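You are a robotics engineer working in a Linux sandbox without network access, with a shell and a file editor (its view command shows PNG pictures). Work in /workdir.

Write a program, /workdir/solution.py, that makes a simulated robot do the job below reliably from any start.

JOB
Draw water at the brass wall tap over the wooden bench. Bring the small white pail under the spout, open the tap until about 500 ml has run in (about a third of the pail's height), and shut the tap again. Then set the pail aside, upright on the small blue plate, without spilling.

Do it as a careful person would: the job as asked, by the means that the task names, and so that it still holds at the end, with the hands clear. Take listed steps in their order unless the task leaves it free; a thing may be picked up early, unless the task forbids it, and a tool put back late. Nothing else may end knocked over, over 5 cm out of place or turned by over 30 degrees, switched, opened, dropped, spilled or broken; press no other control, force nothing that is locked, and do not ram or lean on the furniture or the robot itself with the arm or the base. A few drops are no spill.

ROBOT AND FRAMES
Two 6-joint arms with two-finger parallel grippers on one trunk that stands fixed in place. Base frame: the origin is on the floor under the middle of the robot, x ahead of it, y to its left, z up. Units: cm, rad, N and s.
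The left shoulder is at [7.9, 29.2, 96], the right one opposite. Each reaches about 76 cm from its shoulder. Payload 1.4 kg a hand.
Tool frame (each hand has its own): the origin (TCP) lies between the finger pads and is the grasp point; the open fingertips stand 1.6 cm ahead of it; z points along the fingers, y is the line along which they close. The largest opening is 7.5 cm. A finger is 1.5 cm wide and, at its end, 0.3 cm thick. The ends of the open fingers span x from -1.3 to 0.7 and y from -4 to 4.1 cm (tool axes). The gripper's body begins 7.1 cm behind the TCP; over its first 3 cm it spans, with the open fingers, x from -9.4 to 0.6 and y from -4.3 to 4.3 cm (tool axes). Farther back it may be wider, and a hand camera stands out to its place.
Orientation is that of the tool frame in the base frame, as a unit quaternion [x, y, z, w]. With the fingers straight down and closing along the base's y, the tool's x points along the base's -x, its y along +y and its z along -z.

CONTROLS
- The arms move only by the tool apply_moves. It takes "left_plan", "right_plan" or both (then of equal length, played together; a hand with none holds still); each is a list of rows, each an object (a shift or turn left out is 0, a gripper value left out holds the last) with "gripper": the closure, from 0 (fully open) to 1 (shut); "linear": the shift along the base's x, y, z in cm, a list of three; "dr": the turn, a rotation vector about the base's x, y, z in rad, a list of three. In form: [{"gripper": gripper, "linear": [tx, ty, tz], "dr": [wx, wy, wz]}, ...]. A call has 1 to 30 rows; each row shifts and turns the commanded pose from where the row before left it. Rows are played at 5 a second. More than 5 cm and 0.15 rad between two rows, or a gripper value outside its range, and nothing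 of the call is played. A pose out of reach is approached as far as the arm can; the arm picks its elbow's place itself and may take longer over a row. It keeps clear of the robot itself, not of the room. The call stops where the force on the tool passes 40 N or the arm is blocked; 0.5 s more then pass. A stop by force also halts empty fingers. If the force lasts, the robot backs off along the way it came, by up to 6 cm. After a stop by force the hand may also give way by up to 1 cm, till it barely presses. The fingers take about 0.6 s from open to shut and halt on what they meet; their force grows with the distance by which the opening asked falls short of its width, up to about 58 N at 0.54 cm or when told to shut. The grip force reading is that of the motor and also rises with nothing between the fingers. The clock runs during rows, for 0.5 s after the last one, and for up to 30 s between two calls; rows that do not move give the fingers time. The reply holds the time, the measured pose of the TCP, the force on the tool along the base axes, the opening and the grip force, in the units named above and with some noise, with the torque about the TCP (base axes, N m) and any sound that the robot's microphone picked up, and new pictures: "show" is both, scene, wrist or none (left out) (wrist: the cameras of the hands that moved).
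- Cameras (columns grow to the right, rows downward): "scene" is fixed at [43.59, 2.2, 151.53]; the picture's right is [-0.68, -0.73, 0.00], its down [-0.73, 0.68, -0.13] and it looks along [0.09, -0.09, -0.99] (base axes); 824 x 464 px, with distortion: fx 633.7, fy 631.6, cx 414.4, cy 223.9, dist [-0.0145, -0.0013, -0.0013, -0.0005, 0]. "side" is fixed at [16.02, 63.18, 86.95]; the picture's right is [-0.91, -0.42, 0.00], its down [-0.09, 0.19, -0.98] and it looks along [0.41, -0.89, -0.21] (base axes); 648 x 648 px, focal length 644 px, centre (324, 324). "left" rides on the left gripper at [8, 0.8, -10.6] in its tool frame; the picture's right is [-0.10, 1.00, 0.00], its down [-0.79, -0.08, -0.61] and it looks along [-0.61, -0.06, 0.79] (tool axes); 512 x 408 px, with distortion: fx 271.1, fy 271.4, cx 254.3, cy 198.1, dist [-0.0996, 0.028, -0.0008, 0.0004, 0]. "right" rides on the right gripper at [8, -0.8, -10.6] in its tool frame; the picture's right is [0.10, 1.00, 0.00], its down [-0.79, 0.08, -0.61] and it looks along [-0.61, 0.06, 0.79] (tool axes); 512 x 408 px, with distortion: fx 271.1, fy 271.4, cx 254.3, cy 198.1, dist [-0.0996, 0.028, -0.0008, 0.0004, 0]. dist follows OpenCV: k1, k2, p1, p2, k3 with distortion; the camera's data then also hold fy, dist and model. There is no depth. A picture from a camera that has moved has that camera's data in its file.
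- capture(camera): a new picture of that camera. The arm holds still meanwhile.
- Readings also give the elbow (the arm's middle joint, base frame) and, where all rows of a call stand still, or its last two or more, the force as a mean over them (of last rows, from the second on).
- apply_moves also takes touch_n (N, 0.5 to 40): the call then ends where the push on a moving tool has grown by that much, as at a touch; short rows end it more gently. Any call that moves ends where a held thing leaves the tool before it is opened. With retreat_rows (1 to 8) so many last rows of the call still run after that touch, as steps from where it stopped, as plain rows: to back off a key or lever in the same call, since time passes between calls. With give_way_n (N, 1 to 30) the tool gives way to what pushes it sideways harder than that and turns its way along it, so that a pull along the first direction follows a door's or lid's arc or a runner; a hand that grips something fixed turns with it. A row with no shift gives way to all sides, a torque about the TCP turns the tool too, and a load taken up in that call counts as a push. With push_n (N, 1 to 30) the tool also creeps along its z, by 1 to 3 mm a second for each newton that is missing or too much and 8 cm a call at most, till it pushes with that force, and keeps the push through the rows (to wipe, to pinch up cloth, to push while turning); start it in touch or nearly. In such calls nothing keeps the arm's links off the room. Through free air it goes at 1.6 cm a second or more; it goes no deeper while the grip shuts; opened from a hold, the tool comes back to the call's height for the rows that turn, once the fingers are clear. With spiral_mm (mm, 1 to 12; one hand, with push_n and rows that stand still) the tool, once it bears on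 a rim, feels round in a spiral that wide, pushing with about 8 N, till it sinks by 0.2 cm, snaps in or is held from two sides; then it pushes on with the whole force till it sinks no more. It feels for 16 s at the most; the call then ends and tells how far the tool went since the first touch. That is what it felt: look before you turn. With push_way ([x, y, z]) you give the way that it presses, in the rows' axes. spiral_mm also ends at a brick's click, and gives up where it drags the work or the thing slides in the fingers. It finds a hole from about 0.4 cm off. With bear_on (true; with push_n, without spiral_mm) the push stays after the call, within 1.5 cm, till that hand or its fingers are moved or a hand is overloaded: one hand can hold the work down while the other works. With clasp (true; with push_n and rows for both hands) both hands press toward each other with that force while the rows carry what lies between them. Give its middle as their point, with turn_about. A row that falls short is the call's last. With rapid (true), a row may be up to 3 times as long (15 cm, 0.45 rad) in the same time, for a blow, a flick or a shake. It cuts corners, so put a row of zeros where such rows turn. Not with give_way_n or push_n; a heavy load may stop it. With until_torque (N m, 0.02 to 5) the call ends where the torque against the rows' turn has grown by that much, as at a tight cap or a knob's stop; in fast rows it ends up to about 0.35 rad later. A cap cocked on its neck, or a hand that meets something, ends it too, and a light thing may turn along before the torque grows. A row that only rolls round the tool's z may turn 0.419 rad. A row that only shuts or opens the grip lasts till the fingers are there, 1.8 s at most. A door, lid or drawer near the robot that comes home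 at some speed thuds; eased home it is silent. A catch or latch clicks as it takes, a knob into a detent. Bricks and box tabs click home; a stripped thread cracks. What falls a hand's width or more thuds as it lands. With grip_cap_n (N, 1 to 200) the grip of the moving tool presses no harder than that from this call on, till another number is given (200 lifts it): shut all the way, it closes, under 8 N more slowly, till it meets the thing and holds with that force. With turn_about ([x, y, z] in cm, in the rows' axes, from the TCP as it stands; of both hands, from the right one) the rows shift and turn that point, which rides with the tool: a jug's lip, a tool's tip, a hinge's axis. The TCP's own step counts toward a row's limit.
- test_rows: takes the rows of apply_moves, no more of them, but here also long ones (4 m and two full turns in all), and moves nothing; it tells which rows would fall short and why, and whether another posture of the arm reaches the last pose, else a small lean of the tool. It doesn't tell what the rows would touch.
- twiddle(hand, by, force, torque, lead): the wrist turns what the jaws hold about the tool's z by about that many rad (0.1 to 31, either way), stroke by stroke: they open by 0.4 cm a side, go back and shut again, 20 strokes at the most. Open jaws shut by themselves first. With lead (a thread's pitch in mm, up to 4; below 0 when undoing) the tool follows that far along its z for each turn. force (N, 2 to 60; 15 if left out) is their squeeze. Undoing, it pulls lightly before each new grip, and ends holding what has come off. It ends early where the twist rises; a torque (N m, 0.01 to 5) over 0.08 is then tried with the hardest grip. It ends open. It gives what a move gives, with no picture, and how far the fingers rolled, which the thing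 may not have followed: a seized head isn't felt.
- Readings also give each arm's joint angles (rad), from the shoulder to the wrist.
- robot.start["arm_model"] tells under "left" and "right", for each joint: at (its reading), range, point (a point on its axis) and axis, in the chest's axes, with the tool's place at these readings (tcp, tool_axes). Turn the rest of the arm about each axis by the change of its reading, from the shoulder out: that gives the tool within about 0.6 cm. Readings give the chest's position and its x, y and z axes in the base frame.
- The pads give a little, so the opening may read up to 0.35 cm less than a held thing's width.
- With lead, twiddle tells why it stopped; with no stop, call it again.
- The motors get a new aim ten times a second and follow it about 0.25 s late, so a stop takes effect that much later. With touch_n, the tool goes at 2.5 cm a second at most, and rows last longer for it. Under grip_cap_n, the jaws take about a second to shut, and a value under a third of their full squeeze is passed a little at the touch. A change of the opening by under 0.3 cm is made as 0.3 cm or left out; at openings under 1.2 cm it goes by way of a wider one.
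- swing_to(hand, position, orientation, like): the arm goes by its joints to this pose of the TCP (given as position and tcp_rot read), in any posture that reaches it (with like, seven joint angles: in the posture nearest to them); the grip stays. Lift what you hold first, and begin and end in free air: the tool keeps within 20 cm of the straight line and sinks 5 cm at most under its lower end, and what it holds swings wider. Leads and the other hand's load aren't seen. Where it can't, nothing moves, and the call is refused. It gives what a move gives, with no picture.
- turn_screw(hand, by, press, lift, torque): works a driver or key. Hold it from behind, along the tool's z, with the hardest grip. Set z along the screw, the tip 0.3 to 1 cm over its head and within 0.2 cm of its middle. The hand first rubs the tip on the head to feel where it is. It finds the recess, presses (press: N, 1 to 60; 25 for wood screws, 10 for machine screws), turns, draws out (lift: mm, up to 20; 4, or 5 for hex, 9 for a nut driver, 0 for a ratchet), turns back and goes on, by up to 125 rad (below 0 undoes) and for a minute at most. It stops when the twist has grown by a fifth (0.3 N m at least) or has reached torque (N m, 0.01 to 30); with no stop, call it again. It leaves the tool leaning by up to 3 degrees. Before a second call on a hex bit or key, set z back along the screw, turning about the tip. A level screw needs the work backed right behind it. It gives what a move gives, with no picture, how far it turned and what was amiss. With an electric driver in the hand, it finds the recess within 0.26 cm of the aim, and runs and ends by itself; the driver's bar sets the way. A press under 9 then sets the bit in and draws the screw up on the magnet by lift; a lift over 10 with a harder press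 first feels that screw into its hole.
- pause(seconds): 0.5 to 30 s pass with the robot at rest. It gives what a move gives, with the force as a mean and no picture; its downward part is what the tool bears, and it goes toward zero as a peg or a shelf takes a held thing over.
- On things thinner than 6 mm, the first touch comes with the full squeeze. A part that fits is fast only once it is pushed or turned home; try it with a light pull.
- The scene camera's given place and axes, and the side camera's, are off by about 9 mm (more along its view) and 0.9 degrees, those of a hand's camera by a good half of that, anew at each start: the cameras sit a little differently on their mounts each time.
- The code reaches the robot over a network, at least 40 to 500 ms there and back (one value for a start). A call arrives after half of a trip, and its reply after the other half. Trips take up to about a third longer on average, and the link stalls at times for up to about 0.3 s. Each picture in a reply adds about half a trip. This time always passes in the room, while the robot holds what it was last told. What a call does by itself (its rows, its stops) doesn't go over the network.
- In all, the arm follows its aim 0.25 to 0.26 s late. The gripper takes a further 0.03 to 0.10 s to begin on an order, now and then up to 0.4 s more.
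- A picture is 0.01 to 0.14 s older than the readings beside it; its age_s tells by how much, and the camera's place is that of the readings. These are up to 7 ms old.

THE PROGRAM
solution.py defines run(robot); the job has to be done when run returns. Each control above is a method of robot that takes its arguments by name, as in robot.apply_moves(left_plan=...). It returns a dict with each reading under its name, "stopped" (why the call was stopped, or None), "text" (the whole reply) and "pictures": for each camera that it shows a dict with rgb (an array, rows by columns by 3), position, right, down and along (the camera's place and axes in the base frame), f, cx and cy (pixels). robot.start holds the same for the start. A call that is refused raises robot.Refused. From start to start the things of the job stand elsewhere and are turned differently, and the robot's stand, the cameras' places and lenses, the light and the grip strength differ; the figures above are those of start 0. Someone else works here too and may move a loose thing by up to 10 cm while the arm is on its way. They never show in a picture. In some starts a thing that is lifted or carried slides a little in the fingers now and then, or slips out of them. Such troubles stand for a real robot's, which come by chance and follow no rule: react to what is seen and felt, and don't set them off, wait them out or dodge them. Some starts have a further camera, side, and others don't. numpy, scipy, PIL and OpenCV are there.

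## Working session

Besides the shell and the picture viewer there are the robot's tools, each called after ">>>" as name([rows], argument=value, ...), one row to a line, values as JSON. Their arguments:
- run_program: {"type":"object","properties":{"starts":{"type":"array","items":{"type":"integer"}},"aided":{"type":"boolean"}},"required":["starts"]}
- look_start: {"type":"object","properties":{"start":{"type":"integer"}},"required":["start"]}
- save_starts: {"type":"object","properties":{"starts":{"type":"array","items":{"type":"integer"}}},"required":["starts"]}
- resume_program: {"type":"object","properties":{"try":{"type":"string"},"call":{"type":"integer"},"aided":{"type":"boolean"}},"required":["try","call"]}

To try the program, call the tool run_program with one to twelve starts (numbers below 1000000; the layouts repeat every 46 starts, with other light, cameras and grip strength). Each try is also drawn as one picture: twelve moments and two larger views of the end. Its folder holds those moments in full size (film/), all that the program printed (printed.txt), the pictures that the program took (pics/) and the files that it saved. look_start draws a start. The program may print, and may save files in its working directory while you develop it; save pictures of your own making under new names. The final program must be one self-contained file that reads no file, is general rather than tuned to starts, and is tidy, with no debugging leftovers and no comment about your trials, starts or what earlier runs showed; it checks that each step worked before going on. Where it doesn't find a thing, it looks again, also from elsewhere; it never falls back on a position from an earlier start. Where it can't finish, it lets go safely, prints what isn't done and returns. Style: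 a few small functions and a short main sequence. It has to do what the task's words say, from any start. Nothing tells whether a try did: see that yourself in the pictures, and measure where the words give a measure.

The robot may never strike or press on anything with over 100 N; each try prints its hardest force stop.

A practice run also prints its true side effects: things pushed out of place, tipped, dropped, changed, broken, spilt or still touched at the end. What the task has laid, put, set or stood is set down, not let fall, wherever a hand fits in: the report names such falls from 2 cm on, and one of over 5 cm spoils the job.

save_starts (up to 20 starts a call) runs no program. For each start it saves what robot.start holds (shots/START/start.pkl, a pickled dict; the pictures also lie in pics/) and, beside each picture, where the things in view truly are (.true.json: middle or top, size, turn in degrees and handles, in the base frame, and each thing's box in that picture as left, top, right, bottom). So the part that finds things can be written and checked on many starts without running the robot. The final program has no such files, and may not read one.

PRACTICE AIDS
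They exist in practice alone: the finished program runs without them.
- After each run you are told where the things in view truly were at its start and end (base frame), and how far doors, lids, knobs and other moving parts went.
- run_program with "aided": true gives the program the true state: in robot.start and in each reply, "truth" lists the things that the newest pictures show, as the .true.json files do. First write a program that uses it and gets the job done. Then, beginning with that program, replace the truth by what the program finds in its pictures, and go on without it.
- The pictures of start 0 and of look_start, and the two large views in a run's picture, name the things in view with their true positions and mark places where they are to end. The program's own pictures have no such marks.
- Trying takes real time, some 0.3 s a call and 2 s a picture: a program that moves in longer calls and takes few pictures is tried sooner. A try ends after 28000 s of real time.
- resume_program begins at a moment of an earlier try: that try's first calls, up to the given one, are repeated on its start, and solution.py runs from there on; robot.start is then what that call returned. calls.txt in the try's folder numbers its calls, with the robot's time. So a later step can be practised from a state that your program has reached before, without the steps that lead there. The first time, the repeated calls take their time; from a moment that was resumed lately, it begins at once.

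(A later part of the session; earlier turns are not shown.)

>>> run_program(starts=[41,6,7,8,9,11,12,13,15,20,22,23], aided=true)

```text
start 41: the program ran to its end; ended at 326 s after 192 calls; force stops 0; side effects: none; picture: runs/045_start41/film.png
truly, at the start (base frame, cm): small berry pail middle [54.5, -32.8, 52.0], turned 49.0 degrees; side plate middle [53.7, 9.9, 46.2], turned -32.0 degrees; shower flow control middle [68.9, -22.5, 104.0], turned to 0.0 degrees (shut 0.0, open 90.0); tap head middle [69.1, 0.0, 73.5], turned to 0.0 degrees (shut 0.0, open 85.0)
truly, at the end (base frame, cm): small berry pail middle [54.1, 9.2, 52.7], turned 111.0 degrees; side plate middle [54.0, 9.2, 46.2], turned -27.0 degrees; shower flow control middle [68.9, -22.5, 104.0], turned to 0.0 degrees (shut 0.0, open 90.0); shower heat control middle [68.9, -47.5, 104.0], turned to 0.0 degrees (shut 0.0, open 180.0)
truly, parts that move: shower flow control turns from 0 (shut) to 90 (open) degrees: 0 at the start, 0 to 0 on the way, 0 at the end; tap head turns from 0 (shut) to 85 (open) degrees: 0 at the start, 0 to 31.7 on the way, -0 at the end; shower heat control turns from 0 (shut) to 180 (open) degrees: 0 at the start, 0 to 0 on the way, 0 at the end
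LEVEL head 1.4
LEVEL 12.2 s, timed 283, gauge 308 (0.098) lean 11
LEVEL head 1.7
LEVEL 21.9 s, timed 508, gauge 495 (0.074) lean 3
LEVEL 21.9 s, timed 508, gauge 529 (0.104) lean 3
LEVEL off 0.7 lean 2.6
About 508 ml drawn; the tap is shut; the pail stands on the plate.

real 453 s, cpu 24 s, 154 MB

start 6: the program ran to its end; ended at 298 s after 180 calls; force stops 0; side effects: none; picture: runs/045_start6/film.png
truly, at the start (base frame, cm): small berry pail middle [51.3, -20.3, 52.0], turned -171.0 degrees; side plate middle [47.4, 11.8, 46.2], turned -18.0 degrees; shower flow control middle [63.9, -17.5, 104.0], turned to 0.0 degrees (shut 0.0, open 90.0); shower heat control middle [63.9, -42.5, 104.0], turned to 0.0 degrees (shut 0.0, open 180.0); tap head middle [64.1, 5.0, 73.5], turned to 0.0 degrees (shut 0.0, open 85.0)
truly, at the end (base frame, cm): small berry pail middle [48.1, 11.1, 52.7], turned -122.0 degrees; side plate middle [47.9, 11.2, 46.2], turned -15.0 degrees; shower flow control middle [63.9, -17.5, 104.0], turned to 0.0 degrees (shut 0.0, open 90.0); shower heat control middle [63.9, -42.5, 104.0], turned to 0.0 degrees (shut 0.0, open 180.0); tap head middle [64.1, 5.0, 73.5], turned to -0.0 degrees (shut 0.0, open 85.0)
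truly, parts that move: shower flow control turns from 0 (shut) to 90 (open) degrees: 0 at the start, 0 to 0 on the way, 0 at the end; shower heat control turns from 0 (shut) to 180 (open) degrees: 0 at the start, 0 to 0 on the way, 0 at the end; tap head turns from 0 (shut) to 85 (open) degrees: 0 at the start, 0 to 31.2 on the way, -0 at the end
LEVEL head 0.3
LEVEL 11.9 s, timed 276, gauge 323 (0.106) lean 12
LEVEL head -0.1
LEVEL 21.6 s, timed 501, gauge 506 (0.099) lean 2
LEVEL 21.6 s, timed 501, gauge 506 (0.126) lean 2
LEVEL off 0.6 lean 1.8
About 501 ml drawn; the tap is shut; the pail stands on the plate.

real 416 s, cpu 22 s, 155 MB

start 7: the program ran to its end; ended at 300 s after 182 calls; force stops 0; side effects: none; picture: runs/045_start7/film.png
truly, at the start (base frame, cm): small berry pail middle [47.3, -28.4, 52.0], turned -84.0 degrees; side plate middle [37.3, 0.7, 46.2], turned 120.0 degrees; shower flow control middle [58.9, -17.5, 104.0], turned to 0.0 degrees (shut 0.0, open 90.0); tap head middle [59.1, 5.0, 73.5], turned to 0.0 degrees (shut 0.0, open 85.0); shower heat control middle [58.9, -42.5, 104.0], turned to 0.0 degrees (shut 0.0, open 180.0)
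truly, at the end (base frame, cm): small berry pail middle [37.7, -1.0, 52.7], turned -45.0 degrees; side plate middle [37.6, -0.9, 46.2], turned 125.0 degrees; shower flow control middle [58.9, -17.5, 104.0], turned to 0.0 degrees (shut 0.0, open 90.0); shower heat control middle [58.9, -42.5, 104.0], turned to 0.0 degrees (shut 0.0, open 180.0); tap head middle [59.1, 5.0, 73.5], turned to -0.0 degrees (shut 0.0, open 85.0)
truly, parts that move: shower flow control turns from 0 (shut) to 90 (open) degrees: 0 at the start, 0 to 0 on the way, 0 at the end; tap head turns from 0 (shut) to 85 (open) degrees: 0 at the start, 0 to 30.8 on the way, -0 at the end; shower heat control turns from 0 (shut) to 180 (open) degrees: 0 at the start, 0 to 0 on the way, 0 at the end
LEVEL head 1.3
LEVEL 12.3 s, timed 285, gauge 329 (0.112) lean 13
LEVEL head -0.4
LEVEL 21.8 s, timed 506, gauge 506 (0.085) lean 3
LEVEL 21.8 s, timed 506, gauge 495 (0.080) lean 2
LEVEL off 0.5 lean 2.1
About 506 ml drawn; the tap is shut; the pail stands on the plate.

real 413 s, cpu 19 s, 156 MB

start 8: the program ran to its end; ended at 283 s after 169 calls; force stops 0; side effects: none; picture: runs/045_start8/film.png
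truly, at the start (base frame, cm): small berry pail middle [43.2, -20.5, 52.0], turned -97.0 degrees; side plate middle [48.6, 19.8, 46.2], turned -26.0 degrees; shower flow control middle [63.9, -17.5, 104.0], turned to 0.0 degrees (shut 0.0, open 90.0); tap head middle [64.1, 5.0, 73.5], turned to 0.0 degrees (shut 0.0, open 85.0); shower heat control middle [63.9, -42.5, 104.0], turned to 0.0 degrees (shut 0.0, open 180.0)
truly, at the end (base frame, cm): small berry pail middle [48.5, 19.5, 52.7], turned -61.0 degrees; side plate middle [48.6, 19.7, 46.2], turned -25.0 degrees; shower flow control middle [63.9, -17.5, 104.0], turned to 0.0 degrees (shut 0.0, open 90.0); shower heat control middle [63.9, -42.5, 104.0], turned to 0.0 degrees (shut 0.0, open 180.0); tap head middle [64.1, 5.0, 73.5], turned to -0.0 degrees (shut 0.0, open 85.0)
truly, parts that move: shower flow control turns from 0 (shut) to 90 (open) degrees: 0 at the start, 0 to 0 on the way, 0 at the end; tap head turns from 0 (shut) to 85 (open) degrees: 0 at the start, 0 to 30.8 on the way, -0 at the end; shower heat control turns from 0 (shut) to 180 (open) degrees: 0 at the start, 0 to 0 on the way, 0 at the end
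LEVEL head 0.6
LEVEL 11.9 s, timed 276, gauge 261 (0.124) lean 11
LEVEL head 1.0
LEVEL 21.5 s, timed 499, gauge 468 (0.113) lean 2
LEVEL 21.5 s, timed 499, gauge 462 (0.142) lean 2
LEVEL off 0.8 lean 2.0
About 499 ml drawn; the tap is shut; the pail stands on the plate.

real 403 s, cpu 21 s, 157 MB

start 9: the program ran to its end; ended at 344 s after 188 calls; force stops 0; side effects: none; picture: runs/045_start9/film.png
truly, at the start (base frame, cm): small berry pail middle [41.7, -17.6, 52.0], turned -29.0 degrees; side plate middle [45.5, 16.4, 46.2], turned 85.0 degrees; shower flow control middle [63.9, -17.5, 104.0], turned to 0.0 degrees (shut 0.0, open 90.0); tap head middle [64.1, 5.0, 73.5], turned to 0.0 degrees (shut 0.0, open 85.0); shower heat control middle [63.9, -42.5, 104.0], turned to 0.0 degrees (shut 0.0, open 180.0)
truly, at the end (base frame, cm): small berry pail middle [46.1, 15.4, 52.7], turned -13.0 degrees; side plate middle [46.1, 15.5, 46.2], turned 88.0 degrees; shower flow control middle [63.9, -17.5, 104.0], turned to 0.0 degrees (shut 0.0, open 90.0); shower heat control middle [63.9, -42.5, 104.0], turned to 0.0 degrees (shut 0.0, open 180.0); tap head middle [64.1, 5.0, 73.5], turned to -0.0 degrees (shut 0.0, open 85.0)
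truly, parts that move: shower flow control turns from 0 (shut) to 90 (open) degrees: 0 at the start, 0 to 0 on the way, 0 at the end; tap head turns from 0 (shut) to 85 (open) degrees: 0 at the start, 0 to 31.1 on the way, -0 at the end; shower heat control turns from 0 (shut) to 180 (open) degrees: 0 at the start, 0 to 0 on the way, 0 at the end
LEVEL head 1.9
LEVEL 12.6 s, timed 292, gauge 302 (0.113) lean 14
LEVEL head 1.7
LEVEL 21.8 s, timed 506, gauge 484 (0.098) lean 2
LEVEL 21.8 s, timed 506, gauge 501 (0.149) lean 2
LEVEL off 0.6 lean 1.6
About 506 ml drawn; the tap is shut; the pail stands on the plate.

real 479 s, cpu 24 s, 154 MB

start 11: the program ran to its end; ended at 357 s after 210 calls; force stops 0; side effects: none; picture: runs/045_start11/film.png
truly, at the start (base frame, cm): small berry pail middle [38.9, -25.2, 52.0], turned 51.0 degrees; side plate middle [43.7, -3.1, 46.2], turned 82.0 degrees; shower flow control middle [63.9, -22.5, 104.0], turned to 0.0 degrees (shut 0.0, open 90.0); shower heat control middle [63.9, -47.5, 104.0], turned to 0.0 degrees (shut 0.0, open 180.0); tap head middle [64.1, 0.0, 73.5], turned to 0.0 degrees (shut 0.0, open 85.0)
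truly, at the end (base frame, cm): small berry pail middle [43.6, -3.8, 52.7], turned 77.0 degrees; side plate middle [43.6, -3.7, 46.2], turned 85.0 degrees; shower flow control middle [63.9, -22.5, 104.0], turned to 0.0 degrees (shut 0.0, open 90.0); shower heat control middle [63.9, -47.5, 104.0], turned to 0.0 degrees (shut 0.0, open 180.0)
truly, parts that move: shower flow control turns from 0 (shut) to 90 (open) degrees: 0 at the start, 0 to 0 on the way, 0 at the end; shower heat control turns from 0 (shut) to 180 (open) degrees: 0 at the start, 0 to 0 on the way, 0 at the end; tap head turns from 0 (shut) to 85 (open) degrees: 0 at the start, 0 to 32 on the way, -0 at the end
LEVEL head 0.4
LEVEL 12.3 s, timed 285, gauge 329 (0.118) lean 11
LEVEL head -0.4
LEVEL 21.0 s, timed 487, gauge 479 (0.082) lean 3
LEVEL 21.0 s, timed 487, gauge 506 (0.129) lean 2
LEVEL off 0.6 lean 2.0
About 487 ml drawn; the tap is shut; the pail stands on the plate.

real 527 s, cpu 25 s, 154 MB

start 12: the program ran to its end; ended at 237 s after 141 calls; force stops 0; side effects: none; picture: runs/045_start12/film.png
truly, at the start (base frame, cm): small berry pail middle [44.9, -7.3, 52.0], turned 151.0 degrees; side plate middle [43.2, 23.7, 46.2], turned -13.0 degrees; shower flow control middle [63.9, -17.5, 104.0], turned to 0.0 degrees (shut 0.0, open 90.0); tap head middle [64.1, 5.0, 73.5], turned to 0.0 degrees (shut 0.0, open 85.0)
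truly, at the end (base frame, cm): small berry pail middle [43.6, 23.1, 53.0], turned 168.0 degrees; side plate middle [43.4, 23.4, 46.2], turned -12.0 degrees; shower flow control middle [63.9, -17.5, 104.0], turned to 0.0 degrees (shut 0.0, open 90.0)
truly, parts that move: shower flow control turns from 0 (shut) to 90 (open) degrees: 0 at the start, 0 to 0 on the way, 0 at the end; tap head turns from 0 (shut) to 85 (open) degrees: 0 at the start, 0 to 30 on the way, -0 at the end
LEVEL head 0.4
LEVEL 12.2 s, timed 283, gauge 297 (0.126) lean 12
LEVEL head 1.5
LEVEL 21.8 s, timed 506, gauge 457 (0.107) lean 2
LEVEL 21.8 s, timed 506, gauge 468 (0.152) lean 3
LEVEL off 0.4 lean 2.5
About 506 ml drawn; the tap is shut; the pail stands on the plate.

real 331 s, cpu 18 s, 158 MB

start 13: the program ran to its end; ended at 287 s after 165 calls; force stops 0; side effects: none; picture: runs/045_start13/film.png
truly, at the start (base frame, cm): small berry pail middle [55.5, -6.3, 52.0], turned 101.0 degrees; side plate middle [46.4, 22.2, 46.2], turned -115.0 degrees; shower heat control middle [68.9, -47.5, 104.0], turned to 0.0 degrees (shut 0.0, open 180.0)
truly, at the end (base frame, cm): small berry pail middle [47.4, 21.3, 53.0], turned 100.0 degrees; side plate middle [47.2, 21.4, 46.2], turned -113.0 degrees; shower flow control middle [68.9, -22.5, 104.0], turned to 0.0 degrees (shut 0.0, open 90.0)
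truly, parts that move: shower heat control turns from 0 (shut) to 180 (open) degrees: 0 at the start, 0 to 0 on the way, 0 at the end; shower flow control turns from 0 (shut) to 90 (open) degrees: 0 at the start, 0 to 0 on the way, 0 at the end; tap head turns from 0 (shut) to 85 (open) degrees: 0 at the start, 0 to 30.2 on the way, -0 at the end
LEVEL head -0.5
LEVEL 12.2 s, timed 283, gauge 292 (0.136) lean 11
LEVEL head -0.3
LEVEL 21.9 s, timed 508, gauge 462 (0.117) lean 3
LEVEL 21.9 s, timed 508, gauge 490 (0.161) lean 3
LEVEL off 0.8 lean 3.4
About 508 ml drawn; the tap is shut; the pail stands on the plate.

real 405 s, cpu 19 s, 156 MB

start 15: the program ran to its end; ended at 373 s after 181 calls; force stops 0; side effects: none; picture: runs/045_start15/film.png
truly, at the start (base frame, cm): small berry pail middle [46.4, -11.5, 52.0], turned 22.0 degrees; side plate middle [50.6, 23.8, 46.2], turned 70.0 degrees; shower flow control middle [68.9, -22.5, 104.0], turned to 0.0 degrees (shut 0.0, open 90.0)
truly, at the end (base frame, cm): small berry pail middle [52.3, 23.1, 52.7], turned 58.0 degrees; side plate middle [52.5, 23.1, 46.2], turned 72.0 degrees; shower flow control middle [68.9, -22.5, 104.0], turned to 0.0 degrees (shut 0.0, open 90.0)
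truly, parts that move: shower flow control turns from 0 (shut) to 90 (open) degrees: 0 at the start, 0 to 0 on the way, 0 at the end; tap head turns from 0 (shut) to 85 (open) degrees: 0 at the start, 0 to 29.7 on the way, -0 at the end
LEVEL head 0.3
LEVEL 11.8 s, timed 274, gauge 292 (0.110) lean 12
TROUBLE 150.7 the right arm stopped: stopped in row 2 (right hand): the arm was blocked; the commanded pose is now the measured one
LEVEL head 0.7
LEVEL 21.5 s, timed 499, gauge 495 (0.099) lean 1
LEVEL 21.5 s, timed 499, gauge 473 (0.090) lean 5
LEVEL off 1.2 lean 5.0
About 499 ml drawn; the tap is shut; the pail stands on the plate.

real 502 s, cpu 21 s, 158 MB

start 20: the program ran to its end; ended at 345 s after 201 calls; force stops 0; side effects: none; picture: runs/045_start20/film.png
truly, at the start (base frame, cm): small berry pail middle [47.9, -23.4, 52.0], turned 2.0 degrees; side plate middle [43.1, 9.1, 46.2], turned 25.0 degrees; shower flow control middle [58.9, -22.5, 104.0], turned to 0.0 degrees (shut 0.0, open 90.0); tap head middle [59.1, 0.0, 73.5], turned to 0.0 degrees (shut 0.0, open 85.0)
truly, at the end (base frame, cm): small berry pail middle [43.2, 8.8, 52.7], turned 27.0 degrees; side plate middle [43.1, 9.0, 46.2], turned 25.0 degrees; shower flow control middle [58.9, -22.5, 104.0], turned to 0.0 degrees (shut 0.0, open 90.0); tap head middle [59.1, 0.0, 73.5], turned to -0.0 degrees (shut 0.0, open 85.0)
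truly, parts that move: shower flow control turns from 0 (shut) to 90 (open) degrees: 0 at the start, 0 to 0 on the way, 0 at the end; tap head turns from 0 (shut) to 85 (open) degrees: 0 at the start, 0 to 30.8 on the way, -0 at the end
TROUBLE 66.5 the pail is not where it was
LEVEL head -3.5
LEVEL 12.0 s, timed 278, gauge 282 (0.108) lean 10
LEVEL head -0.3
LEVEL 21.6 s, timed 501, gauge 506 (0.082) lean 1
LEVEL 21.6 s, timed 501, gauge 501 (0.119) lean 1
LEVEL off 0.4 lean 1.0
About 501 ml drawn; the tap is shut; the pail stands on the plate.

real 516 s, cpu 31 s, 158 MB

start 22: the program ran to its end; ended at 290 s after 176 calls; force stops 0; side effects: none; picture: runs/045_start22/film.png
truly, at the start (base frame, cm): small berry pail middle [60.0, -25.3, 52.0], turned 131.0 degrees; side plate middle [53.5, 6.7, 46.2], turned 44.0 degrees; shower heat control middle [68.9, -47.5, 104.0], turned to 0.0 degrees (shut 0.0, open 180.0)
truly, at the end (base frame, cm): small berry pail middle [54.0, 6.1, 52.7], turned -175.0 degrees; side plate middle [54.1, 5.9, 46.2], turned 47.0 degrees; shower flow control middle [68.9, -22.5, 104.0], turned to 0.0 degrees (shut 0.0, open 90.0)
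truly, parts that move: shower heat control turns from 0 (shut) to 180 (open) degrees: 0 at the start, 0 to 0 on the way, 0 at the end; shower flow control turns from 0 (shut) to 90 (open) degrees: 0 at the start, 0 to 0 on the way, 0 at the end; tap head turns from 0 (shut) to 85 (open) degrees: 0 at the start, 0 to 30.4 on the way, -0 at the end
LEVEL head -4.2
LEVEL 11.8 s, timed 274, gauge 287 (0.100) lean 13
LEVEL head -1.7
TROUBLE 221.8 the left arm stopped: stopped in row 9 (left hand): the arm was blocked; the commanded pose is now the measured one
LEVEL 21.6 s, timed 501, gauge 484 (0.122) lean 2
LEVEL off 0.8 lean 1.5
About 501 ml drawn; the tap is shut; the pail stands on the plate.

real 412 s, cpu 19 s, 154 MB

start 23: the program ran to its end; ended at 329 s after 189 calls; force stops 0; side effects: none; picture: runs/045_start23/film.png
truly, at the start (base frame, cm): small berry pail middle [48.4, -13.9, 52.0], turned 101.0 degrees; side plate middle [45.9, 7.6, 46.2], turned -160.0 degrees; shower flow control middle [63.9, -22.5, 104.0], turned to 0.0 degrees (shut 0.0, open 90.0); tap head middle [64.1, 0.0, 73.5], turned to 0.0 degrees (shut 0.0, open 85.0); shower heat control middle [63.9, -47.5, 104.0], turned to 0.0 degrees (shut 0.0, open 180.0)
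truly, at the end (base frame, cm): small berry pail middle [45.6, 7.4, 53.0], turned 124.0 degrees; side plate middle [45.5, 7.7, 46.2], turned -158.0 degrees; shower flow control middle [63.9, -22.5, 104.0], turned to 0.0 degrees (shut 0.0, open 90.0); shower heat control middle [63.9, -47.5, 104.0], turned to 0.0 degrees (shut 0.0, open 180.0)
truly, parts that move: shower flow control turns from 0 (shut) to 90 (open) degrees: 0 at the start, 0 to 0 on the way, 0 at the end; tap head turns from 0 (shut) to 85 (open) degrees: 0 at the start, 0 to 29.5 on the way, -0 at the end; shower heat control turns from 0 (shut) to 180 (open) degrees: 0 at the start, 0 to 0 on the way, 0 at the end
LEVEL head 0.8
LEVEL 12.3 s, timed 285, gauge 302 (0.088) lean 13
LEVEL head -0.5
LEVEL 21.0 s, timed 487, gauge 452 (0.081) lean 2
LEVEL 21.0 s, timed 487, gauge 462 (0.127) lean 3
LEVEL off 0.5 lean 2.5
About 487 ml drawn; the tap is shut; the pail stands on the plate.

real 460 s, cpu 24 s, 154 MB
```

```bash
cd /workdir && for r in runs/04[45]_*; do grep -B1 "HEAD" $r/log.txt | grep -v "^--" | paste - - | sed -E 's/ +/ /g; s/\[ /[/g; s/ \]/]/g' | sed -E "s/^.*err/$(basename $r) err/" | cut -c1-200; done
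```

```text
044_start0 err [0.06 -0.09 0.11] [-0.5 -1.1 -1.8] F [1.6, 3.1, 0.1] w 1.02 el 1.349 ht 32/72 lag [-0.2 -0.2 -0.9 -0.3 1.3 1.5] 	 HEAD 82 136.4 30.4
044_start0 err [0.1 -0.07 -0.02] [-0.6 -0.9 -1.6] F [-13.1, -4.1, 5.5] w 1.02 el 1.36 ht 33/72 lag [0.1 -0.3 -0.5 0.2 1. 0.9] 	 HEAD 105 175.3 30.4
044_start17 err [0.21 -0.02 -0.08] [0.5 -0.8 -1.3] F [-2.7, -0.3, 2.3] w 1.01 el 1.74 ht 31/73 lag [-0.2 -0.2 -0.5 -1.3 0.9 1.4] 	 HEAD 76 127.6 30.4
044_start17 err [0.23 0.08 -0.07] [0.6 -0.9 -1.] F [-2.5, 0.5, 1.2] w 1.01 el 1.719 ht 32/73 lag [-0.2 -0.3 -0.6 -1.4 1.1 1.2] 	 HEAD 98 164.5 31.2
044_start19 err [0.05 0.23 -0.1] [0.8 -0.1 -1.9] F [1.0, 3.7, 0.3] w 1.02 el 1.225 ht 31/69 lag [-0.1 -0.4 -0.5 -1.4 0.6 1.9] 	 HEAD 92 166.4 30.8
044_start19 err [0.04 0.3 -0.12] [1.1 -0. -1.8] F [3.0, 4.0, -0.4] w 1.02 el 1.218 ht 30/69 lag [-0.1 -0.5 -0.4 -1.5 0.7 1.9] 	 HEAD 115 206.8 30.0
044_start21 err [-0.14 0.02 0.] [0.2 -0.2 -1.6] F [-10.8, -2.5, 3.5] w 1.01 el 1.257 ht 33/70 lag [0.1 -0.6 -0.5 -0.9 0.1 0.9] 	 HEAD 72 145.3 30.7
044_start21 err [-0.11 -0.02 -0.06] [0.4 -0.4 -1.6] F [-16.4, -4.6, 7.6] w 1.01 el 1.264 ht 33/71 lag [-0.1 -0.5 -0.6 -1.1 0.3 1.3] 	 HEAD 94 189.2 30.9
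044_start28 err [-0.08 -0.05 -0.07] [0. -0.4 -0.9] F [-11.1, -4.7, 5.3] w 1.02 el 1.557 ht 33/69 lag [-0. -0.1 -0.5 -1.2 0.5 1.5] 	 HEAD 92 185.2 30.8
044_start28 err [-0.05 -0.09 -0.01] [0.2 -0. -1.1] F [-9.3, -2.4, 4.9] w 1.01 el 1.56 ht 33/68 lag [-0.1 0. -0.7 -1.2 0.6 1.4] 	 HEAD 113 227.7 30.9
044_start29 err [-0.07 -0.11 0.01] [0.7 -0.6 -0.8] F [-7.0, -1.0, 3.4] w 1.01 el 1.843 ht 34/71 lag [0.1 -0.2 -0.4 -1.3 0.6 0.5] 	 HEAD 77 165.8 31.2
044_start29 err [-0.1 -0.11 -0.04] [0.6 -0.7 -0.9] F [-7.4, -1.6, 4.0] w 1.01 el 1.845 ht 33/71 lag [0.2 -0.2 -0.5 -1.4 0.5 0.6] 	 HEAD 98 209.3 31.1
044_start29 err [-0.12 -0.1 -0.04] [0.7 -0.9 -1.3] F [-8.8, -2.0, 5.5] w 1.01 el 1.85 ht 33/71 lag [0.2 -0.2 -0.6 -1.6 0.9 1.1] 	 HEAD 133 282.1 30.4
044_start3 err [-0.25 0.02 0.03] [-0.3 0.1 -0.8] F [-16.2, -4.7, 7.4] w 1.02 el 1.274 ht 32/71 lag [0.3 -0.3 -0.6 -0.5 0.2 0.6] 	 HEAD 101 199.9 30.0
044_start3 err [-0.27 0.04 0.06] [-0.5 0.2 -1.1] F [-11.7, -2.9, 6.6] w 1.01 el 1.274 ht 33/70 lag [0.3 -0.5 -0.8 -0.4 0.2 0.9] 	 HEAD 122 242.4 30.3
044_start30 err [0.19 -0.22 0.08] [-0.2 -1.6 -1.3] F [-3.5, 0.1, -0.4] w 1.03 el 2.019 ht 33/74 lag [-0.2 -0.1 -0.5 -0.9 1.8 1.2] 	 HEAD 105 189.9 30.7
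044_start30 err [0.19 -0.07 0.06] [-0.1 -1.3 -1.2] F [-5.3, -1.4, 0.8] w 1.03 el 2.009 ht 32/74 lag [-0.1 -0.3 -0.6 -1. 1.6 1.] 	 HEAD 128 230.5 30.7
044_start36 err [0.04 0.06 -0.15] [1. -0. -1.7] F [-2.0, -0.3, 1.1] w 1.01 el 1.805 ht 32/69 lag [-0.1 -0.4 -0.5 -2. 0.2 1.6] 	 HEAD 95 162.3 30.7
044_start36 err [0.04 0.04 -0.16] [0.9 0.1 -1.2] F [-3.0, 0.1, 0.7] w 1.01 el 1.805 ht 32/69 lag [-0. -0.3 -0.3 -1.9 0.1 1.4] 	 HEAD 117 198.5 31.0
044_start4 err [-0.15 0.06 0.05] [-0.3 0.1 -0.6] F [-11.4, -2.8, 7.4] w 1.0 el 1.22 ht 34/68 lag [0.2 -0.4 -0.8 -0.5 -0.1 0.3] 	 HEAD 89 158.1 31.5
044_start4 err [-0.15 0.2 0.07] [-0.4 0. -0.9] F [-12.8, -4.1, 6.7] w 1.0 el 1.216 ht 34/68 lag [0.2 -0.4 -0.8 -0.5 -0.1 0.5] 	 HEAD 112 198.5 31.4
044_start41 err [-0.01 0.04 0.06] [-0.4 -0.1 -1.2] F [-11.3, -2.5, 4.3] w 1.02 el 1.335 ht 33/72 lag [0.2 -0.7 -1.4 -0.2 0.9 1.9] 	 HEAD 165 239.6 30.9
044_start41 err [0. 0.03 0.16] [-0.3 -0.8 -1.] F [-7.3, 0.2, 0.5] w 1.02 el 1.339 ht 33/73 lag [0.1 -0.6 -1.4 -0.5 1.5 2.] 	 HEAD 188 277.7 31.2
044_start45 err [0.09 -0.05 -0.05] [0.5 -0.7 -1.4] F [-2.5, 1.1, -0.1] w 1.02 el 1.866 ht 33/72 lag [0. -0.2 -0.6 -1.4 0.7 1.1] 	 HEAD 94 160.7 30.7
044_start45 err [0.07 -0. -0.01] [0.4 -0.7 -1.3] F [-3.5, -0.3, 0.6] w 1.02 el 1.861 ht 33/72 lag [-0.1 -0.3 -0.8 -1.6 0.8 1.2] 	 HEAD 116 196.6 30.8
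045_start11 err [-0.06 -0.19 0.17] [-0. -0.5 -0.6] F [-16.9, -8.3, 7.3] w 1.02 el 1.635 ht 35/72 lag [0. 0.1 -0.9 -0.9 0.6 0.7] 	 HEAD 116 196.0 31.6
045_start11 err [-0.08 -0.21 0.14] [-0.5 -0.7 -0.7] F [-9.6, -3.4, 4.6] w 1.02 el 1.641 ht 35/72 lag [-0. 0.1 -0.8 -0.8 1. 0.8] 	 HEAD 139 236.0 31.3
045_start12 err [0.06 0.04 -0.1] [0.4 -0.6 -2.2] F [-3.7, -0.8, 4.3] w 1.01 el 1.386 ht 32/69 lag [-0.2 -0.3 -0.6 -1.4 0.5 2.] 	 HEAD 60 99.6 29.7
045_start12 err [-0.08 0.16 -0.13] [0.2 -0.8 -2.] F [-6.4, -0.9, 2.3] w 1.03 el 1.377 ht 28/70 lag [0. -0.4 -0.6 -0.9 1.1 2.1] 	 HEAD 83 138.8 26.7
045_start13 err [0.09 0.15 -0.08] [0.2 -0.4 -2.3] F [1.3, 2.7, -0.1] w 1.02 el 1.297 ht 30/72 lag [-0.2 -0.5 -0.7 -1.2 0.4 1.9] 	 HEAD 73 123.5 29.8
045_start13 err [0.02 0.09 -0.11] [0.7 -0.3 -2.5] F [1.9, 3.2, -0.3] w 1.02 el 1.302 ht 30/72 lag [-0.2 -0.4 -0.7 -1.5 0.4 2.2] 	 HEAD 96 162.0 29.6
045_start15 err [0.33 -0.27 0.15] [-0.2 -0.8 -2.1] F [-2.4, 1.0, 2.8] w 1.0 el 1.518 ht 31/80 lag [-0.3 0.3 -0.7 -0.1 1. 2.4] 	 HEAD 60 114.2 29.2
045_start15 err [0.37 -0.25 0.15] [-0.1 -0.6 -1.9] F [-2.1, 0.4, 1.3] w 1.0 el 1.518 ht 31/80 lag [-0.2 0.1 -0.8 -0.2 0.9 2.2] 	 HEAD 113 218.5 29.5
045_start20 err [-0.06 -0.03 -0.12] [0.8 -0.2 -1.8] F [-7.5, -2.4, 3.5] w 1.04 el 1.82 ht 33/70 lag [0.1 -0.3 -0.4 -1.5 0.3 1.6] 	 HEAD 116 201.8 30.3
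045_start20 err [-0.07 -0.11 -0.12] [1. -0.2 -1.5] F [-7.1, -1.4, 1.7] w 1.0 el 1.82 ht 33/69 lag [0.1 -0.2 -0.4 -1.2 0.4 1.7] 	 HEAD 139 239.7 30.4
045_start22 err [-0.05 0.03 -0.11] [1. -0. -1.4] F [1.6, 2.4, 0.5] w 1.01 el 1.243 ht 31/70 lag [-0.2 -0.4 -0.8 -1.6 0.3 1.6] 	 HEAD 91 149.0 30.1
045_start22 err [-0.02 0.19 -0.13] [1.4 -0.6 -1.7] F [2.2, 3.2, -0.6] w 1.01 el 1.258 ht 29/72 lag [-0.1 -0.6 -0.5 -2.2 0.4 1.2] 	 HEAD 115 188.0 28.5
045_start23 err [0.08 0.21 -0.38] [1.4 -0. -1.3] F [6.2, 5.3, -0.4] w 1.04 el 1.494 ht 29/68 lag [-0.1 -0.7 -0.1 -2.3 -0. 1.1] 	 HEAD 86 149.2 29.2
045_start23 err [0.01 0.29 -0.33] [1.7 0.1 -1.8] F [3.6, 2.9, 0.3] w 1.01 el 1.487 ht 28/68 lag [-0.1 -0.6 -0.2 -2.4 0. 1.6] 	 HEAD 109 188.9 28.7
045_start41 err [0.04 0.03 0.05] [-0.4 -0.1 -0.7] F [-12.8, -4.3, 6.4] w 1.01 el 1.347 ht 34/72 lag [0.1 -0.4 -0.8 -0.5 0.3 0.4] 	 HEAD 101 170.9 31.3
045_start41 err [0.04 0. 0.12] [-0.4 -0.6 -1.3] F [-5.3, 1.9, 1.7] w 1.02 el 1.34 ht 33/73 lag [-0.1 -0.4 -0.9 -0.3 0.9 1.2] 	 HEAD 125 211.4 30.8
045_start6 err [0.08 -0.02 0.05] [0.2 -1. -1.] F [-3.4, -1.0, 1.1] w 1.01 el 1.468 ht 33/71 lag [-0.3 -0.3 -0.7 -0.7 1.3 1.1] 	 HEAD 89 146.9 30.9
045_start6 err [0.09 -0.07 0.05] [-0.2 -0.8 -1.1] F [-7.3, -2.8, 2.3] w 1.01 el 1.47 ht 33/71 lag [-0.2 -0.2 -0.8 -0.5 1.1 1.2] 	 HEAD 112 185.5 30.7
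045_start7 err [0.19 -0.04 0.04] [0.2 -1.3 -1.5] F [-9.5, -4.7, 5.0] w 1.01 el 1.749 ht 32/73 lag [-0.2 -0.3 -0.8 -1. 1.2 1.7] 	 HEAD 93 155.6 30.0
045_start7 err [0.21 -0.07 0.03] [0.2 -1.3 -1.] F [-5.9, -2.6, 3.7] w 1.01 el 1.749 ht 33/73 lag [-0.3 -0.8 -2. -1.8 2.1 1.4] 	 HEAD 118 195.6 30.6
045_start8 err [-0.18 0.09 0.08] [-0.6 -1. -2.1] F [-14.1, -6.1, 8.9] w 1.01 el 1.471 ht 29/73 lag [-0. -0.3 -0.7 -0.4 1.2 2.1] 	 HEAD 78 132.4 27.2
045_start8 err [-0.05 -0.04 0.12] [-0.6 -0.6 -0.9] F [-13.6, -5.3, 7.4] w 1.01 el 1.485 ht 33/71 lag [-0. -0.4 -0.7 -0.3 0.7 0.7] 	 HEAD 101 171.1 30.6
045_start9 err [0.16 -0.04 0.07] [0.2 -1.5 -1.3] F [-4.6, 0.2, 1.6] w 1.01 el 1.504 ht 33/74 lag [-0.2 -0.4 -0.6 -1.3 1.5 1.1] 	 HEAD 98 175.8 30.8
045_start9 err [0.06 0.04 0.11] [-0.1 -1.1 -1.4] F [-9.0, -2.6, 4.8] w 1.01 el 1.487 ht 29/73 lag [-0. -0.2 -0.6 -0.1 1.4 1.8] 	 HEAD 122 220.5 28.5
```

```bash
cd /workdir && n=$(grep -n TROUBLE runs/045_start15/log.txt | head -1 | cut -d: -f1); sed -n "$((n-14)),$((n+16))p" runs/045_start15/log.txt | sed -E 's/ +/ /g; s/\[ /[/g; s/ \]/]/g' | cut -c1-230; echo; tail -32 runs/045_start15/log.txt | sed -E 's/ +/ /g; s/\[ /[/g; s/ \]/]/g' | cut -c1-230
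```

```text
LOOK 71 right t136.6 check_shut<fill<work {'tap': 0.96, 'plate': 0.97, 'pail': 0.66} fix [-0.94 -1.17 -1.75] [-4.08 7.48 1.18] tips None
 head 0.3 (true -0.0) anchor [-0.76 -1.01] plate [51.57 23.88] true [50.6, 23.8, 46.2] pail [62.89 2.28 52.9] lean 9.4 true [62.3, 1.9, 52.9] 8
LEVEL head 0.3
 72 r t139.0 watch<measure<fill to [54.26 -6.63 87.32] err [-0.02 -0.05 0.05] [0.1 0.1 0.1] F [-8.1, -2.6, -0.3] w 7.5 el 1.162 ht 39/29 lag [-0. -0.1 -0.4 -0.3 0.5 0.2] 
LOOK 73 right t140.0 measure<fill<work {'tap': 0.67, 'plate': 0.98, 'pail': 0.68} fix [-2.61 -1.56 -0.45] [-5.2 6.51 1.13] tips None
 head 0.0 (true -0.0) anchor [-0.76 -1.01] plate [50.57 22.2] true [50.6, 23.8, 46.2] pail [61.64 0.59 53.93] lean 11.9 true [62.3, 2.0, 52.8] 7
LEVEL 11.8 s, timed 274, gauge 292 (0.110) lean 12
 74 r grip 4.5 -> 4.51 0.1
 75 r t145.9 grasp_tap<work_tap<fil to [60.4 0.58 77.83] err [-0.04 -0.28 -0.16] [-0.4 0.9 0.6] F [-5.3, -5.3, 6.1] w 4.51 el 1.541 ht -0/79 lag [-0. 0.2 -0.3 0.2 -0.3 -0.3] 
LOOK 76 right t147.0 grasp_tap<work_tap<fill<work {'tap': 0.85} fix [2.98 -0.89 -4.14] [-8.97 7.74 1.04] tips None
 head 0.0 (true -0.0) anchor [-0.76 -1.01] 
 77 r t148.9 grasp_tap<work_tap<fil to [59.87 1.36 78.92] err [-0.03 -0.16 -1.39] [-0.8 0.5 -0.1] F [4.4, 2.8, -4.6] w 4.51 el 1.55 ht -0/79 lag [-0. 0.3 1.1 0.9 -0.7 -0.1] 
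 TEXT 78 stopped in row 2 (right hand): the arm was blocked; the commanded pose is now the measured one ['stopped in row 2 (right hand): the arm was blocked; the commanded pose is now the measured one']
 78 r t150.7 grasp_tap<work_tap<fil to [59.87 1.36 78.92] err [0.09 -0.05 0.27] [0.2 -0.3 -0.3] F [-0.5, -0.5, -0.1] w 4.51 el 1.567 ht -0/80 lag [0. 0. 0. 0. -0. 0.] slack 0.8
TROUBLE 150.7 the right arm stopped: stopped in row 2 (right hand): the arm was blocked; the commanded pose is now the measured one
 79 r grip 4.5 -> 4.51 0.1
 80 r t154.2 let_go<secure<work to [54.24 1.33 85.02] err [0.08 0.15 0.05] [-0.4 0.8 0.] F [4.4, 2.6, -2.5] w 4.51 el 1.845 ht -0/79 lag [-0.1 0.1 0.7 1. -1.3 -0.1] 
 81 r grip 7.5 -> 7.5 0.1
 82 l t157.1 bear<hold<carry to [65.15 7.48 58.86] err [-1.08 0.42 -1.75] [0.9 2.4 -0.2] F [7.3, -3.0, -7.2] w 0.78 el 1.044 ht -19/59 lag [2.3 -1. 3.3 -3.1 -5.5 0.1] 
 83 l t158.8 hold<carry to [63.92 8.17 57.2] err [-0.26 -0.04 -0.21] [0.1 -0.2 -0.6] F [6.2, -2.1, -7.5] w 0.78 el 1.054 ht -17/57 lag [2.5 -0.9 3.5 -3.1 -5.4 0.6] 
 84 l t160.4 hold<carry to [63.78 8.43 57.14] err [-0.24 0.42 -0.36] [0.8 0.7 0.2] F [-1.7, 0.7, -2.3] w 0.78 el 1.025 ht -13/53 lag [2.8 -1.3 3.9 -3.6 -6.2 0.3] 
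 85 l t161.9 hold<carry to [63.78 8.43 57.14] err [-0.24 0.33 -0.31] [0.9 0.7 0.3] F [1.1, 0.4, -4.3] w 0.78 el 1.023 ht -13/53 lag [3. -1.7 4.2 -4.5 -6.9 0.] 
 86 l t163.4 hold<carry to [63.63 8.68 57.1] err [-0.17 -0.04 -0.15] [-0.3 -0.3 -0.1] F [2.5, -0.4, -5.1] w 0.78 el 1.005 ht -11/52 lag [3.2 -1.6 4.3 -4. -6.7 0.1] 
 87 l t165.1 hold<carry to [63.49 8.91 57.13] err [0.04 -0.33 0.12] [-0.8 -0.3 -0.5] F [-1.0, 1.4, -3.5] w 0.78 el 0.958 ht -9/50 lag [3.1 -1.3 4.2 -3.1 -6.5 0.5] 
 88 r t169.1 watch<hold<carry to [53.61 -7.33 87.67] err [-0.09 0.36 1.17] [0.9 -1. -0.6] F [-10.7, -4.7, -1.6] w 7.5 el 1.237 ht 38/31 lag [0.1 -0.3 -0.5 -0. 0.5 0.] 
LOOK 89 right t170.2 hold<carry<fill<work {'tap': 0.78, 'plate': 0.97, 'pail': 0.65} fix [-2.04 -1.06 -0.95] [-5.15 6.55 1.16] tips None
 head 0.0 (true -0.0) anchor [-0.76 -1.01] plate [50.98 22.54] true [50.6, 23.8, 46.2] pail [61.73 2.46 52.91] lean 1.7 true [61.6, 3.2, 52.4] 4
 90 l t172.4 hold<carry to [63.36 8.41 57.54] err [0.07 0.21 -0.05] [0.4 0. 0.1] F [-1.6, 1.2, -6.1] w 0.78 el 0.929 ht -7/48 lag [3.1 -1.5 4.2 -3.5 -6.6 0.3] 
LOOK 91 right t173.4 hold<carry<fill<work {'tap': 0.75, 'plate': 0.99, 'pail': 0.66} fix [-2.19 -1.18 -0.84] [-5.12 6.57 1.17] tips None
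 head 0.0 (true -0.0) anchor [-0.76 -1.01] plate [50.89 22.46] true [50.6, 23.8, 46.2] pail [61.5 2.46 53.03] lean 0.2 true [61.4, 3.3, 52.6] 6
 92 l t175.8 hold<fill to [63.73 8.38 57.7] err [-0.25 0.18 -0.43] [1. 1.2 0.7] F [4.8, -1.6, -8.2] w 0.78 el 0.96 ht -8/50 lag [3.4 -1.7 4.7 -4.8 -7.8 -0.4] 

 156 l t315.5 carry<serve to [56.51 14.27 62.47] err [-0.47 0.02 -0.55] [1. 2.3 1.] F [-3.0, 1.4, -5.7] w 0.78 el 1.611 ht -8/42 lag [4.4 -2.2 5.2 -5.5 -10. -0.1] slack 1.9
 157 l t318.0 carry<serve to [56.51 14.27 62.47] err [-0.13 0.16 -0.38] [0.1 0.4 -0.3] F [0.1, -0.1, -6.4] w 0.78 el 1.632 ht -10/44 lag [4. -1.9 5. -5.6 -9.4 -0.2] slack 2.7
 158 l t320.6 carry<serve to [55.97 15.94 62.21] err [0.04 -0.02 -0.06] [-0.3 -0.4 -0.5] F [-1.1, -0.6, -5.3] w 0.78 el 1.71 ht -13/46 lag [4. -1.8 5.1 -5.6 -9.3 0.] slack 2.7
 159 l t323.3 carry<serve to [55.56 17.44 62.34] err [-0.05 -0.22 0.07] [-0.5 0.2 0.] F [4.9, 0.0, -11.8] w 0.78 el 1.773 ht -15/47 lag [4. -1.6 5. -5.4 -9.5 -0.1] slack 2.7
 160 l t326.2 carry<serve to [54.96 19.44 62.38] err [0.26 -0.21 0.45] [-0.7 -0.3 0.2] F [3.5, -2.3, -9.3] w 0.78 el 1.822 ht -16/48 lag [3.8 -1.5 4.6 -4.9 -9.1 -0.2] slack 2.7
 161 l t329.1 carry<serve to [54.41 21.67 62.34] err [0.25 -0.16 0.32] [-0.6 -0.6 0.] F [1.1, 0.1, -5.9] w 0.78 el 1.869 ht -16/48 lag [3.7 -1.4 4.6 -4.7 -8.9 -0.3] slack 2.3
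 162 l t332.0 carry<serve to [53.87 24.33 62.2] err [0.08 -0.24 0.12] [-0.3 -0.5 0.1] F [0.6, -0.1, -5.0] w 0.78 el 1.911 ht -15/48 lag [3.9 -1.3 4.8 -4.7 -9.2 -0.5] slack 1.9
 163 l t334.8 carry<serve to [53.07 27.16 61.74] err [0.45 -0.27 0.46] [-0.4 -0.9 -0.] F [1.8, -0.2, -8.3] w 0.78 el 1.937 ht -13/48 lag [3.6 -1.1 4.5 -4.2 -8.7 -0.4] slack 1.7
 164 l t337.2 carry<serve to [53.07 27.16 61.74] err [0.02 -0.06 0.24] [-0.5 -0.3 -0.1] F [2.4, -1.3, -6.0] w 0.78 el 1.946 ht -14/48 lag [4. -1.2 4.7 -4.2 -9.4 -0.3] slack 1.0
 165 r t339.9 watch<serve<work to [45.45 10.07 78.75] err [0.31 0.04 0.97] [1. -0.5 -0.1] F [-5.2, -6.0, 0.5] w 7.5 el 1.11 ht 59/30 lag [-0.3 0.1 -0.7 -0.4 0.2 0.6] 
LOOK 166 right t340.9 serve<work {'tap': 0.06, 'plate': 0.65, 'pail': 0.68} fix [-0.3 -1.13 -1.07] [-7.29 4.05 1.12] tips None
 plate [51.32 25.51] true [50.6, 23.8, 46.2] pail [50.8 23.59 58.02] lean 0.3 true [50.6, 21.1, 57.6] 5
 167 l t344.1 hold<serve to [53.23 27.77 60.67] err [0.75 -0.31 1.21] [-0.2 -1.4 -0.1] F [-1.8, -0.7, -4.3] w 0.78 el 1.92 ht -13/49 lag [3.4 -1. 3.7 -4.1 -8.4 -0.3] slack 0.7
 168 l t345.8 hold<serve to [53.23 27.77 60.67] err [0.12 0.05 0.28] [-0.3 -0.5 0.3] F [-2.8, -0.3, -2.0] w 0.78 el 1.92 ht -12/48 lag [3.7 -1.1 3.9 -4.3 -9.1 -0.6] 
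 169 l t347.4 hold<serve to [53.36 28.44 59.33] err [-0.05 -0.07 0.06] [-0.2 -0.1 -0.1] F [-1.3, -1.2, -2.6] w 0.78 el 1.88 ht -12/48 lag [3.8 -1.1 3.9 -3.9 -9. -0.5] 
 170 l t349.1 hold<serve to [53.49 29.11 57.98] err [-0.07 -0.07 -0.01] [-0.1 0.1 -0.3] F [-3.9, -0.2, -1.8] w 0.78 el 1.836 ht -11/48 lag [3.8 -1. 3.9 -3.7 -9.2 -0.2] 
LOOK 171 right t350.1 hold<serve<work {'tap': 0.0, 'plate': 0.69, 'pail': 0.62} fix [-0.68 -0.75 -1.2] [-7.28 4.07 1.13] tips None
 plate [50.93 25.84] true [50.6, 23.8, 46.2] pail [51.45 25.74 53.87] lean 0.5 true [51.3, 22.9, 53.6] 5
 172 l t353.2 set_down<serve<work to [52.92 29.11 55.42] err [1.71 -0.32 1.93] [-2.2 -3.7 -0.8] F [-7.0, 1.3, 9.9] w 0.78 el 1.785 ht -13/52 lag [2.1 -0.7 2. -1.6 -5.5 0.6] 
 173 l t355.5 relax<set_down<serve<w to [54.63 28.79 57.35] err [0.1 0.23 -0.14] [0.2 0.5 -0.4] F [-4.2, 0.8, 6.4] w 0.78 el 1.77 ht -13/51 lag [-0.1 -0.2 0.1 -0.2 -0.5 0.4] 
 174 l grip 4.5 -> 4.49 0.1
 175 l t359.4 let_go<set_down<serve< to [49.81 30.03 64.7] err [-1.1 0.02 -1.54] [0.4 1.8 0.] F [2.0, -0.1, -1.8] w 4.49 el 2.159 ht -12/47 lag [1.5 -0.5 2.2 -1.9 -4.3 -0.1] 
 176 l t360.8 let_go<set_down<serve< to [49.81 30.03 64.7] err [-0.05 0.09 0.04] [0.2 -0.1 0.2] F [-0.7, -0.9, -2.6] w 4.49 el 2.162 ht -12/49 lag [1.6 -0.6 2.2 -2. -4.2 -0.4] 
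 177 l grip 7.5 -> 7.48 0.0
 178 l t365.4 rest<set_down<serve<wo to [29.66 27.72 88.13] err [0.26 0.03 0.2] [-0.3 -0.1 -0.1] F [-1.9, 0.5, -2.0] w 7.48 el 2.264 ht -12/11 lag [1.3 -0.7 1.9 -1.2 -4.1 0.7] 
LOOK 179 right t366.5 measure<inspect<work {'tap': 0.0, 'plate': 0.67, 'pail': 0.74} fix [-0.68 -0.65 -1.36] [-7.28 4.07 1.12] tips None
 plate [52.84 25.15] true [52.5, 23.1, 46.2] pail [52.67 26.03 52.75] lean 5.0 true [52.3, 23.1, 52.7] 0
LEVEL 21.5 s, timed 499, gauge 473 (0.090) lean 5
LEVEL off 1.2 lean 5.0
 180 l t368.8 rest<leave to [29.66 27.72 88.13] err [0.25 -0.02 0.25] [-0.1 -0.2 -0.2] F [0.1, 1.7, -0.7] w 7.48 el 2.264 ht -11/11 lag [1.1 -0.7 1.7 -1.1 -4. 1.] 
 181 r t373.3 rest<leave to [31.17 -30.24 89.14] err [0.01 0.19 -0.62] [0.4 0.3 0.6] F [4.1, -0.6, 0.1] w 7.5 el 2.327 ht 1/18 lag [-0.3 -0.3 -0.1 -0.2 0.2 -0.1] 
About 499 ml drawn; the tap is shut; the pail stands on the plate.
```

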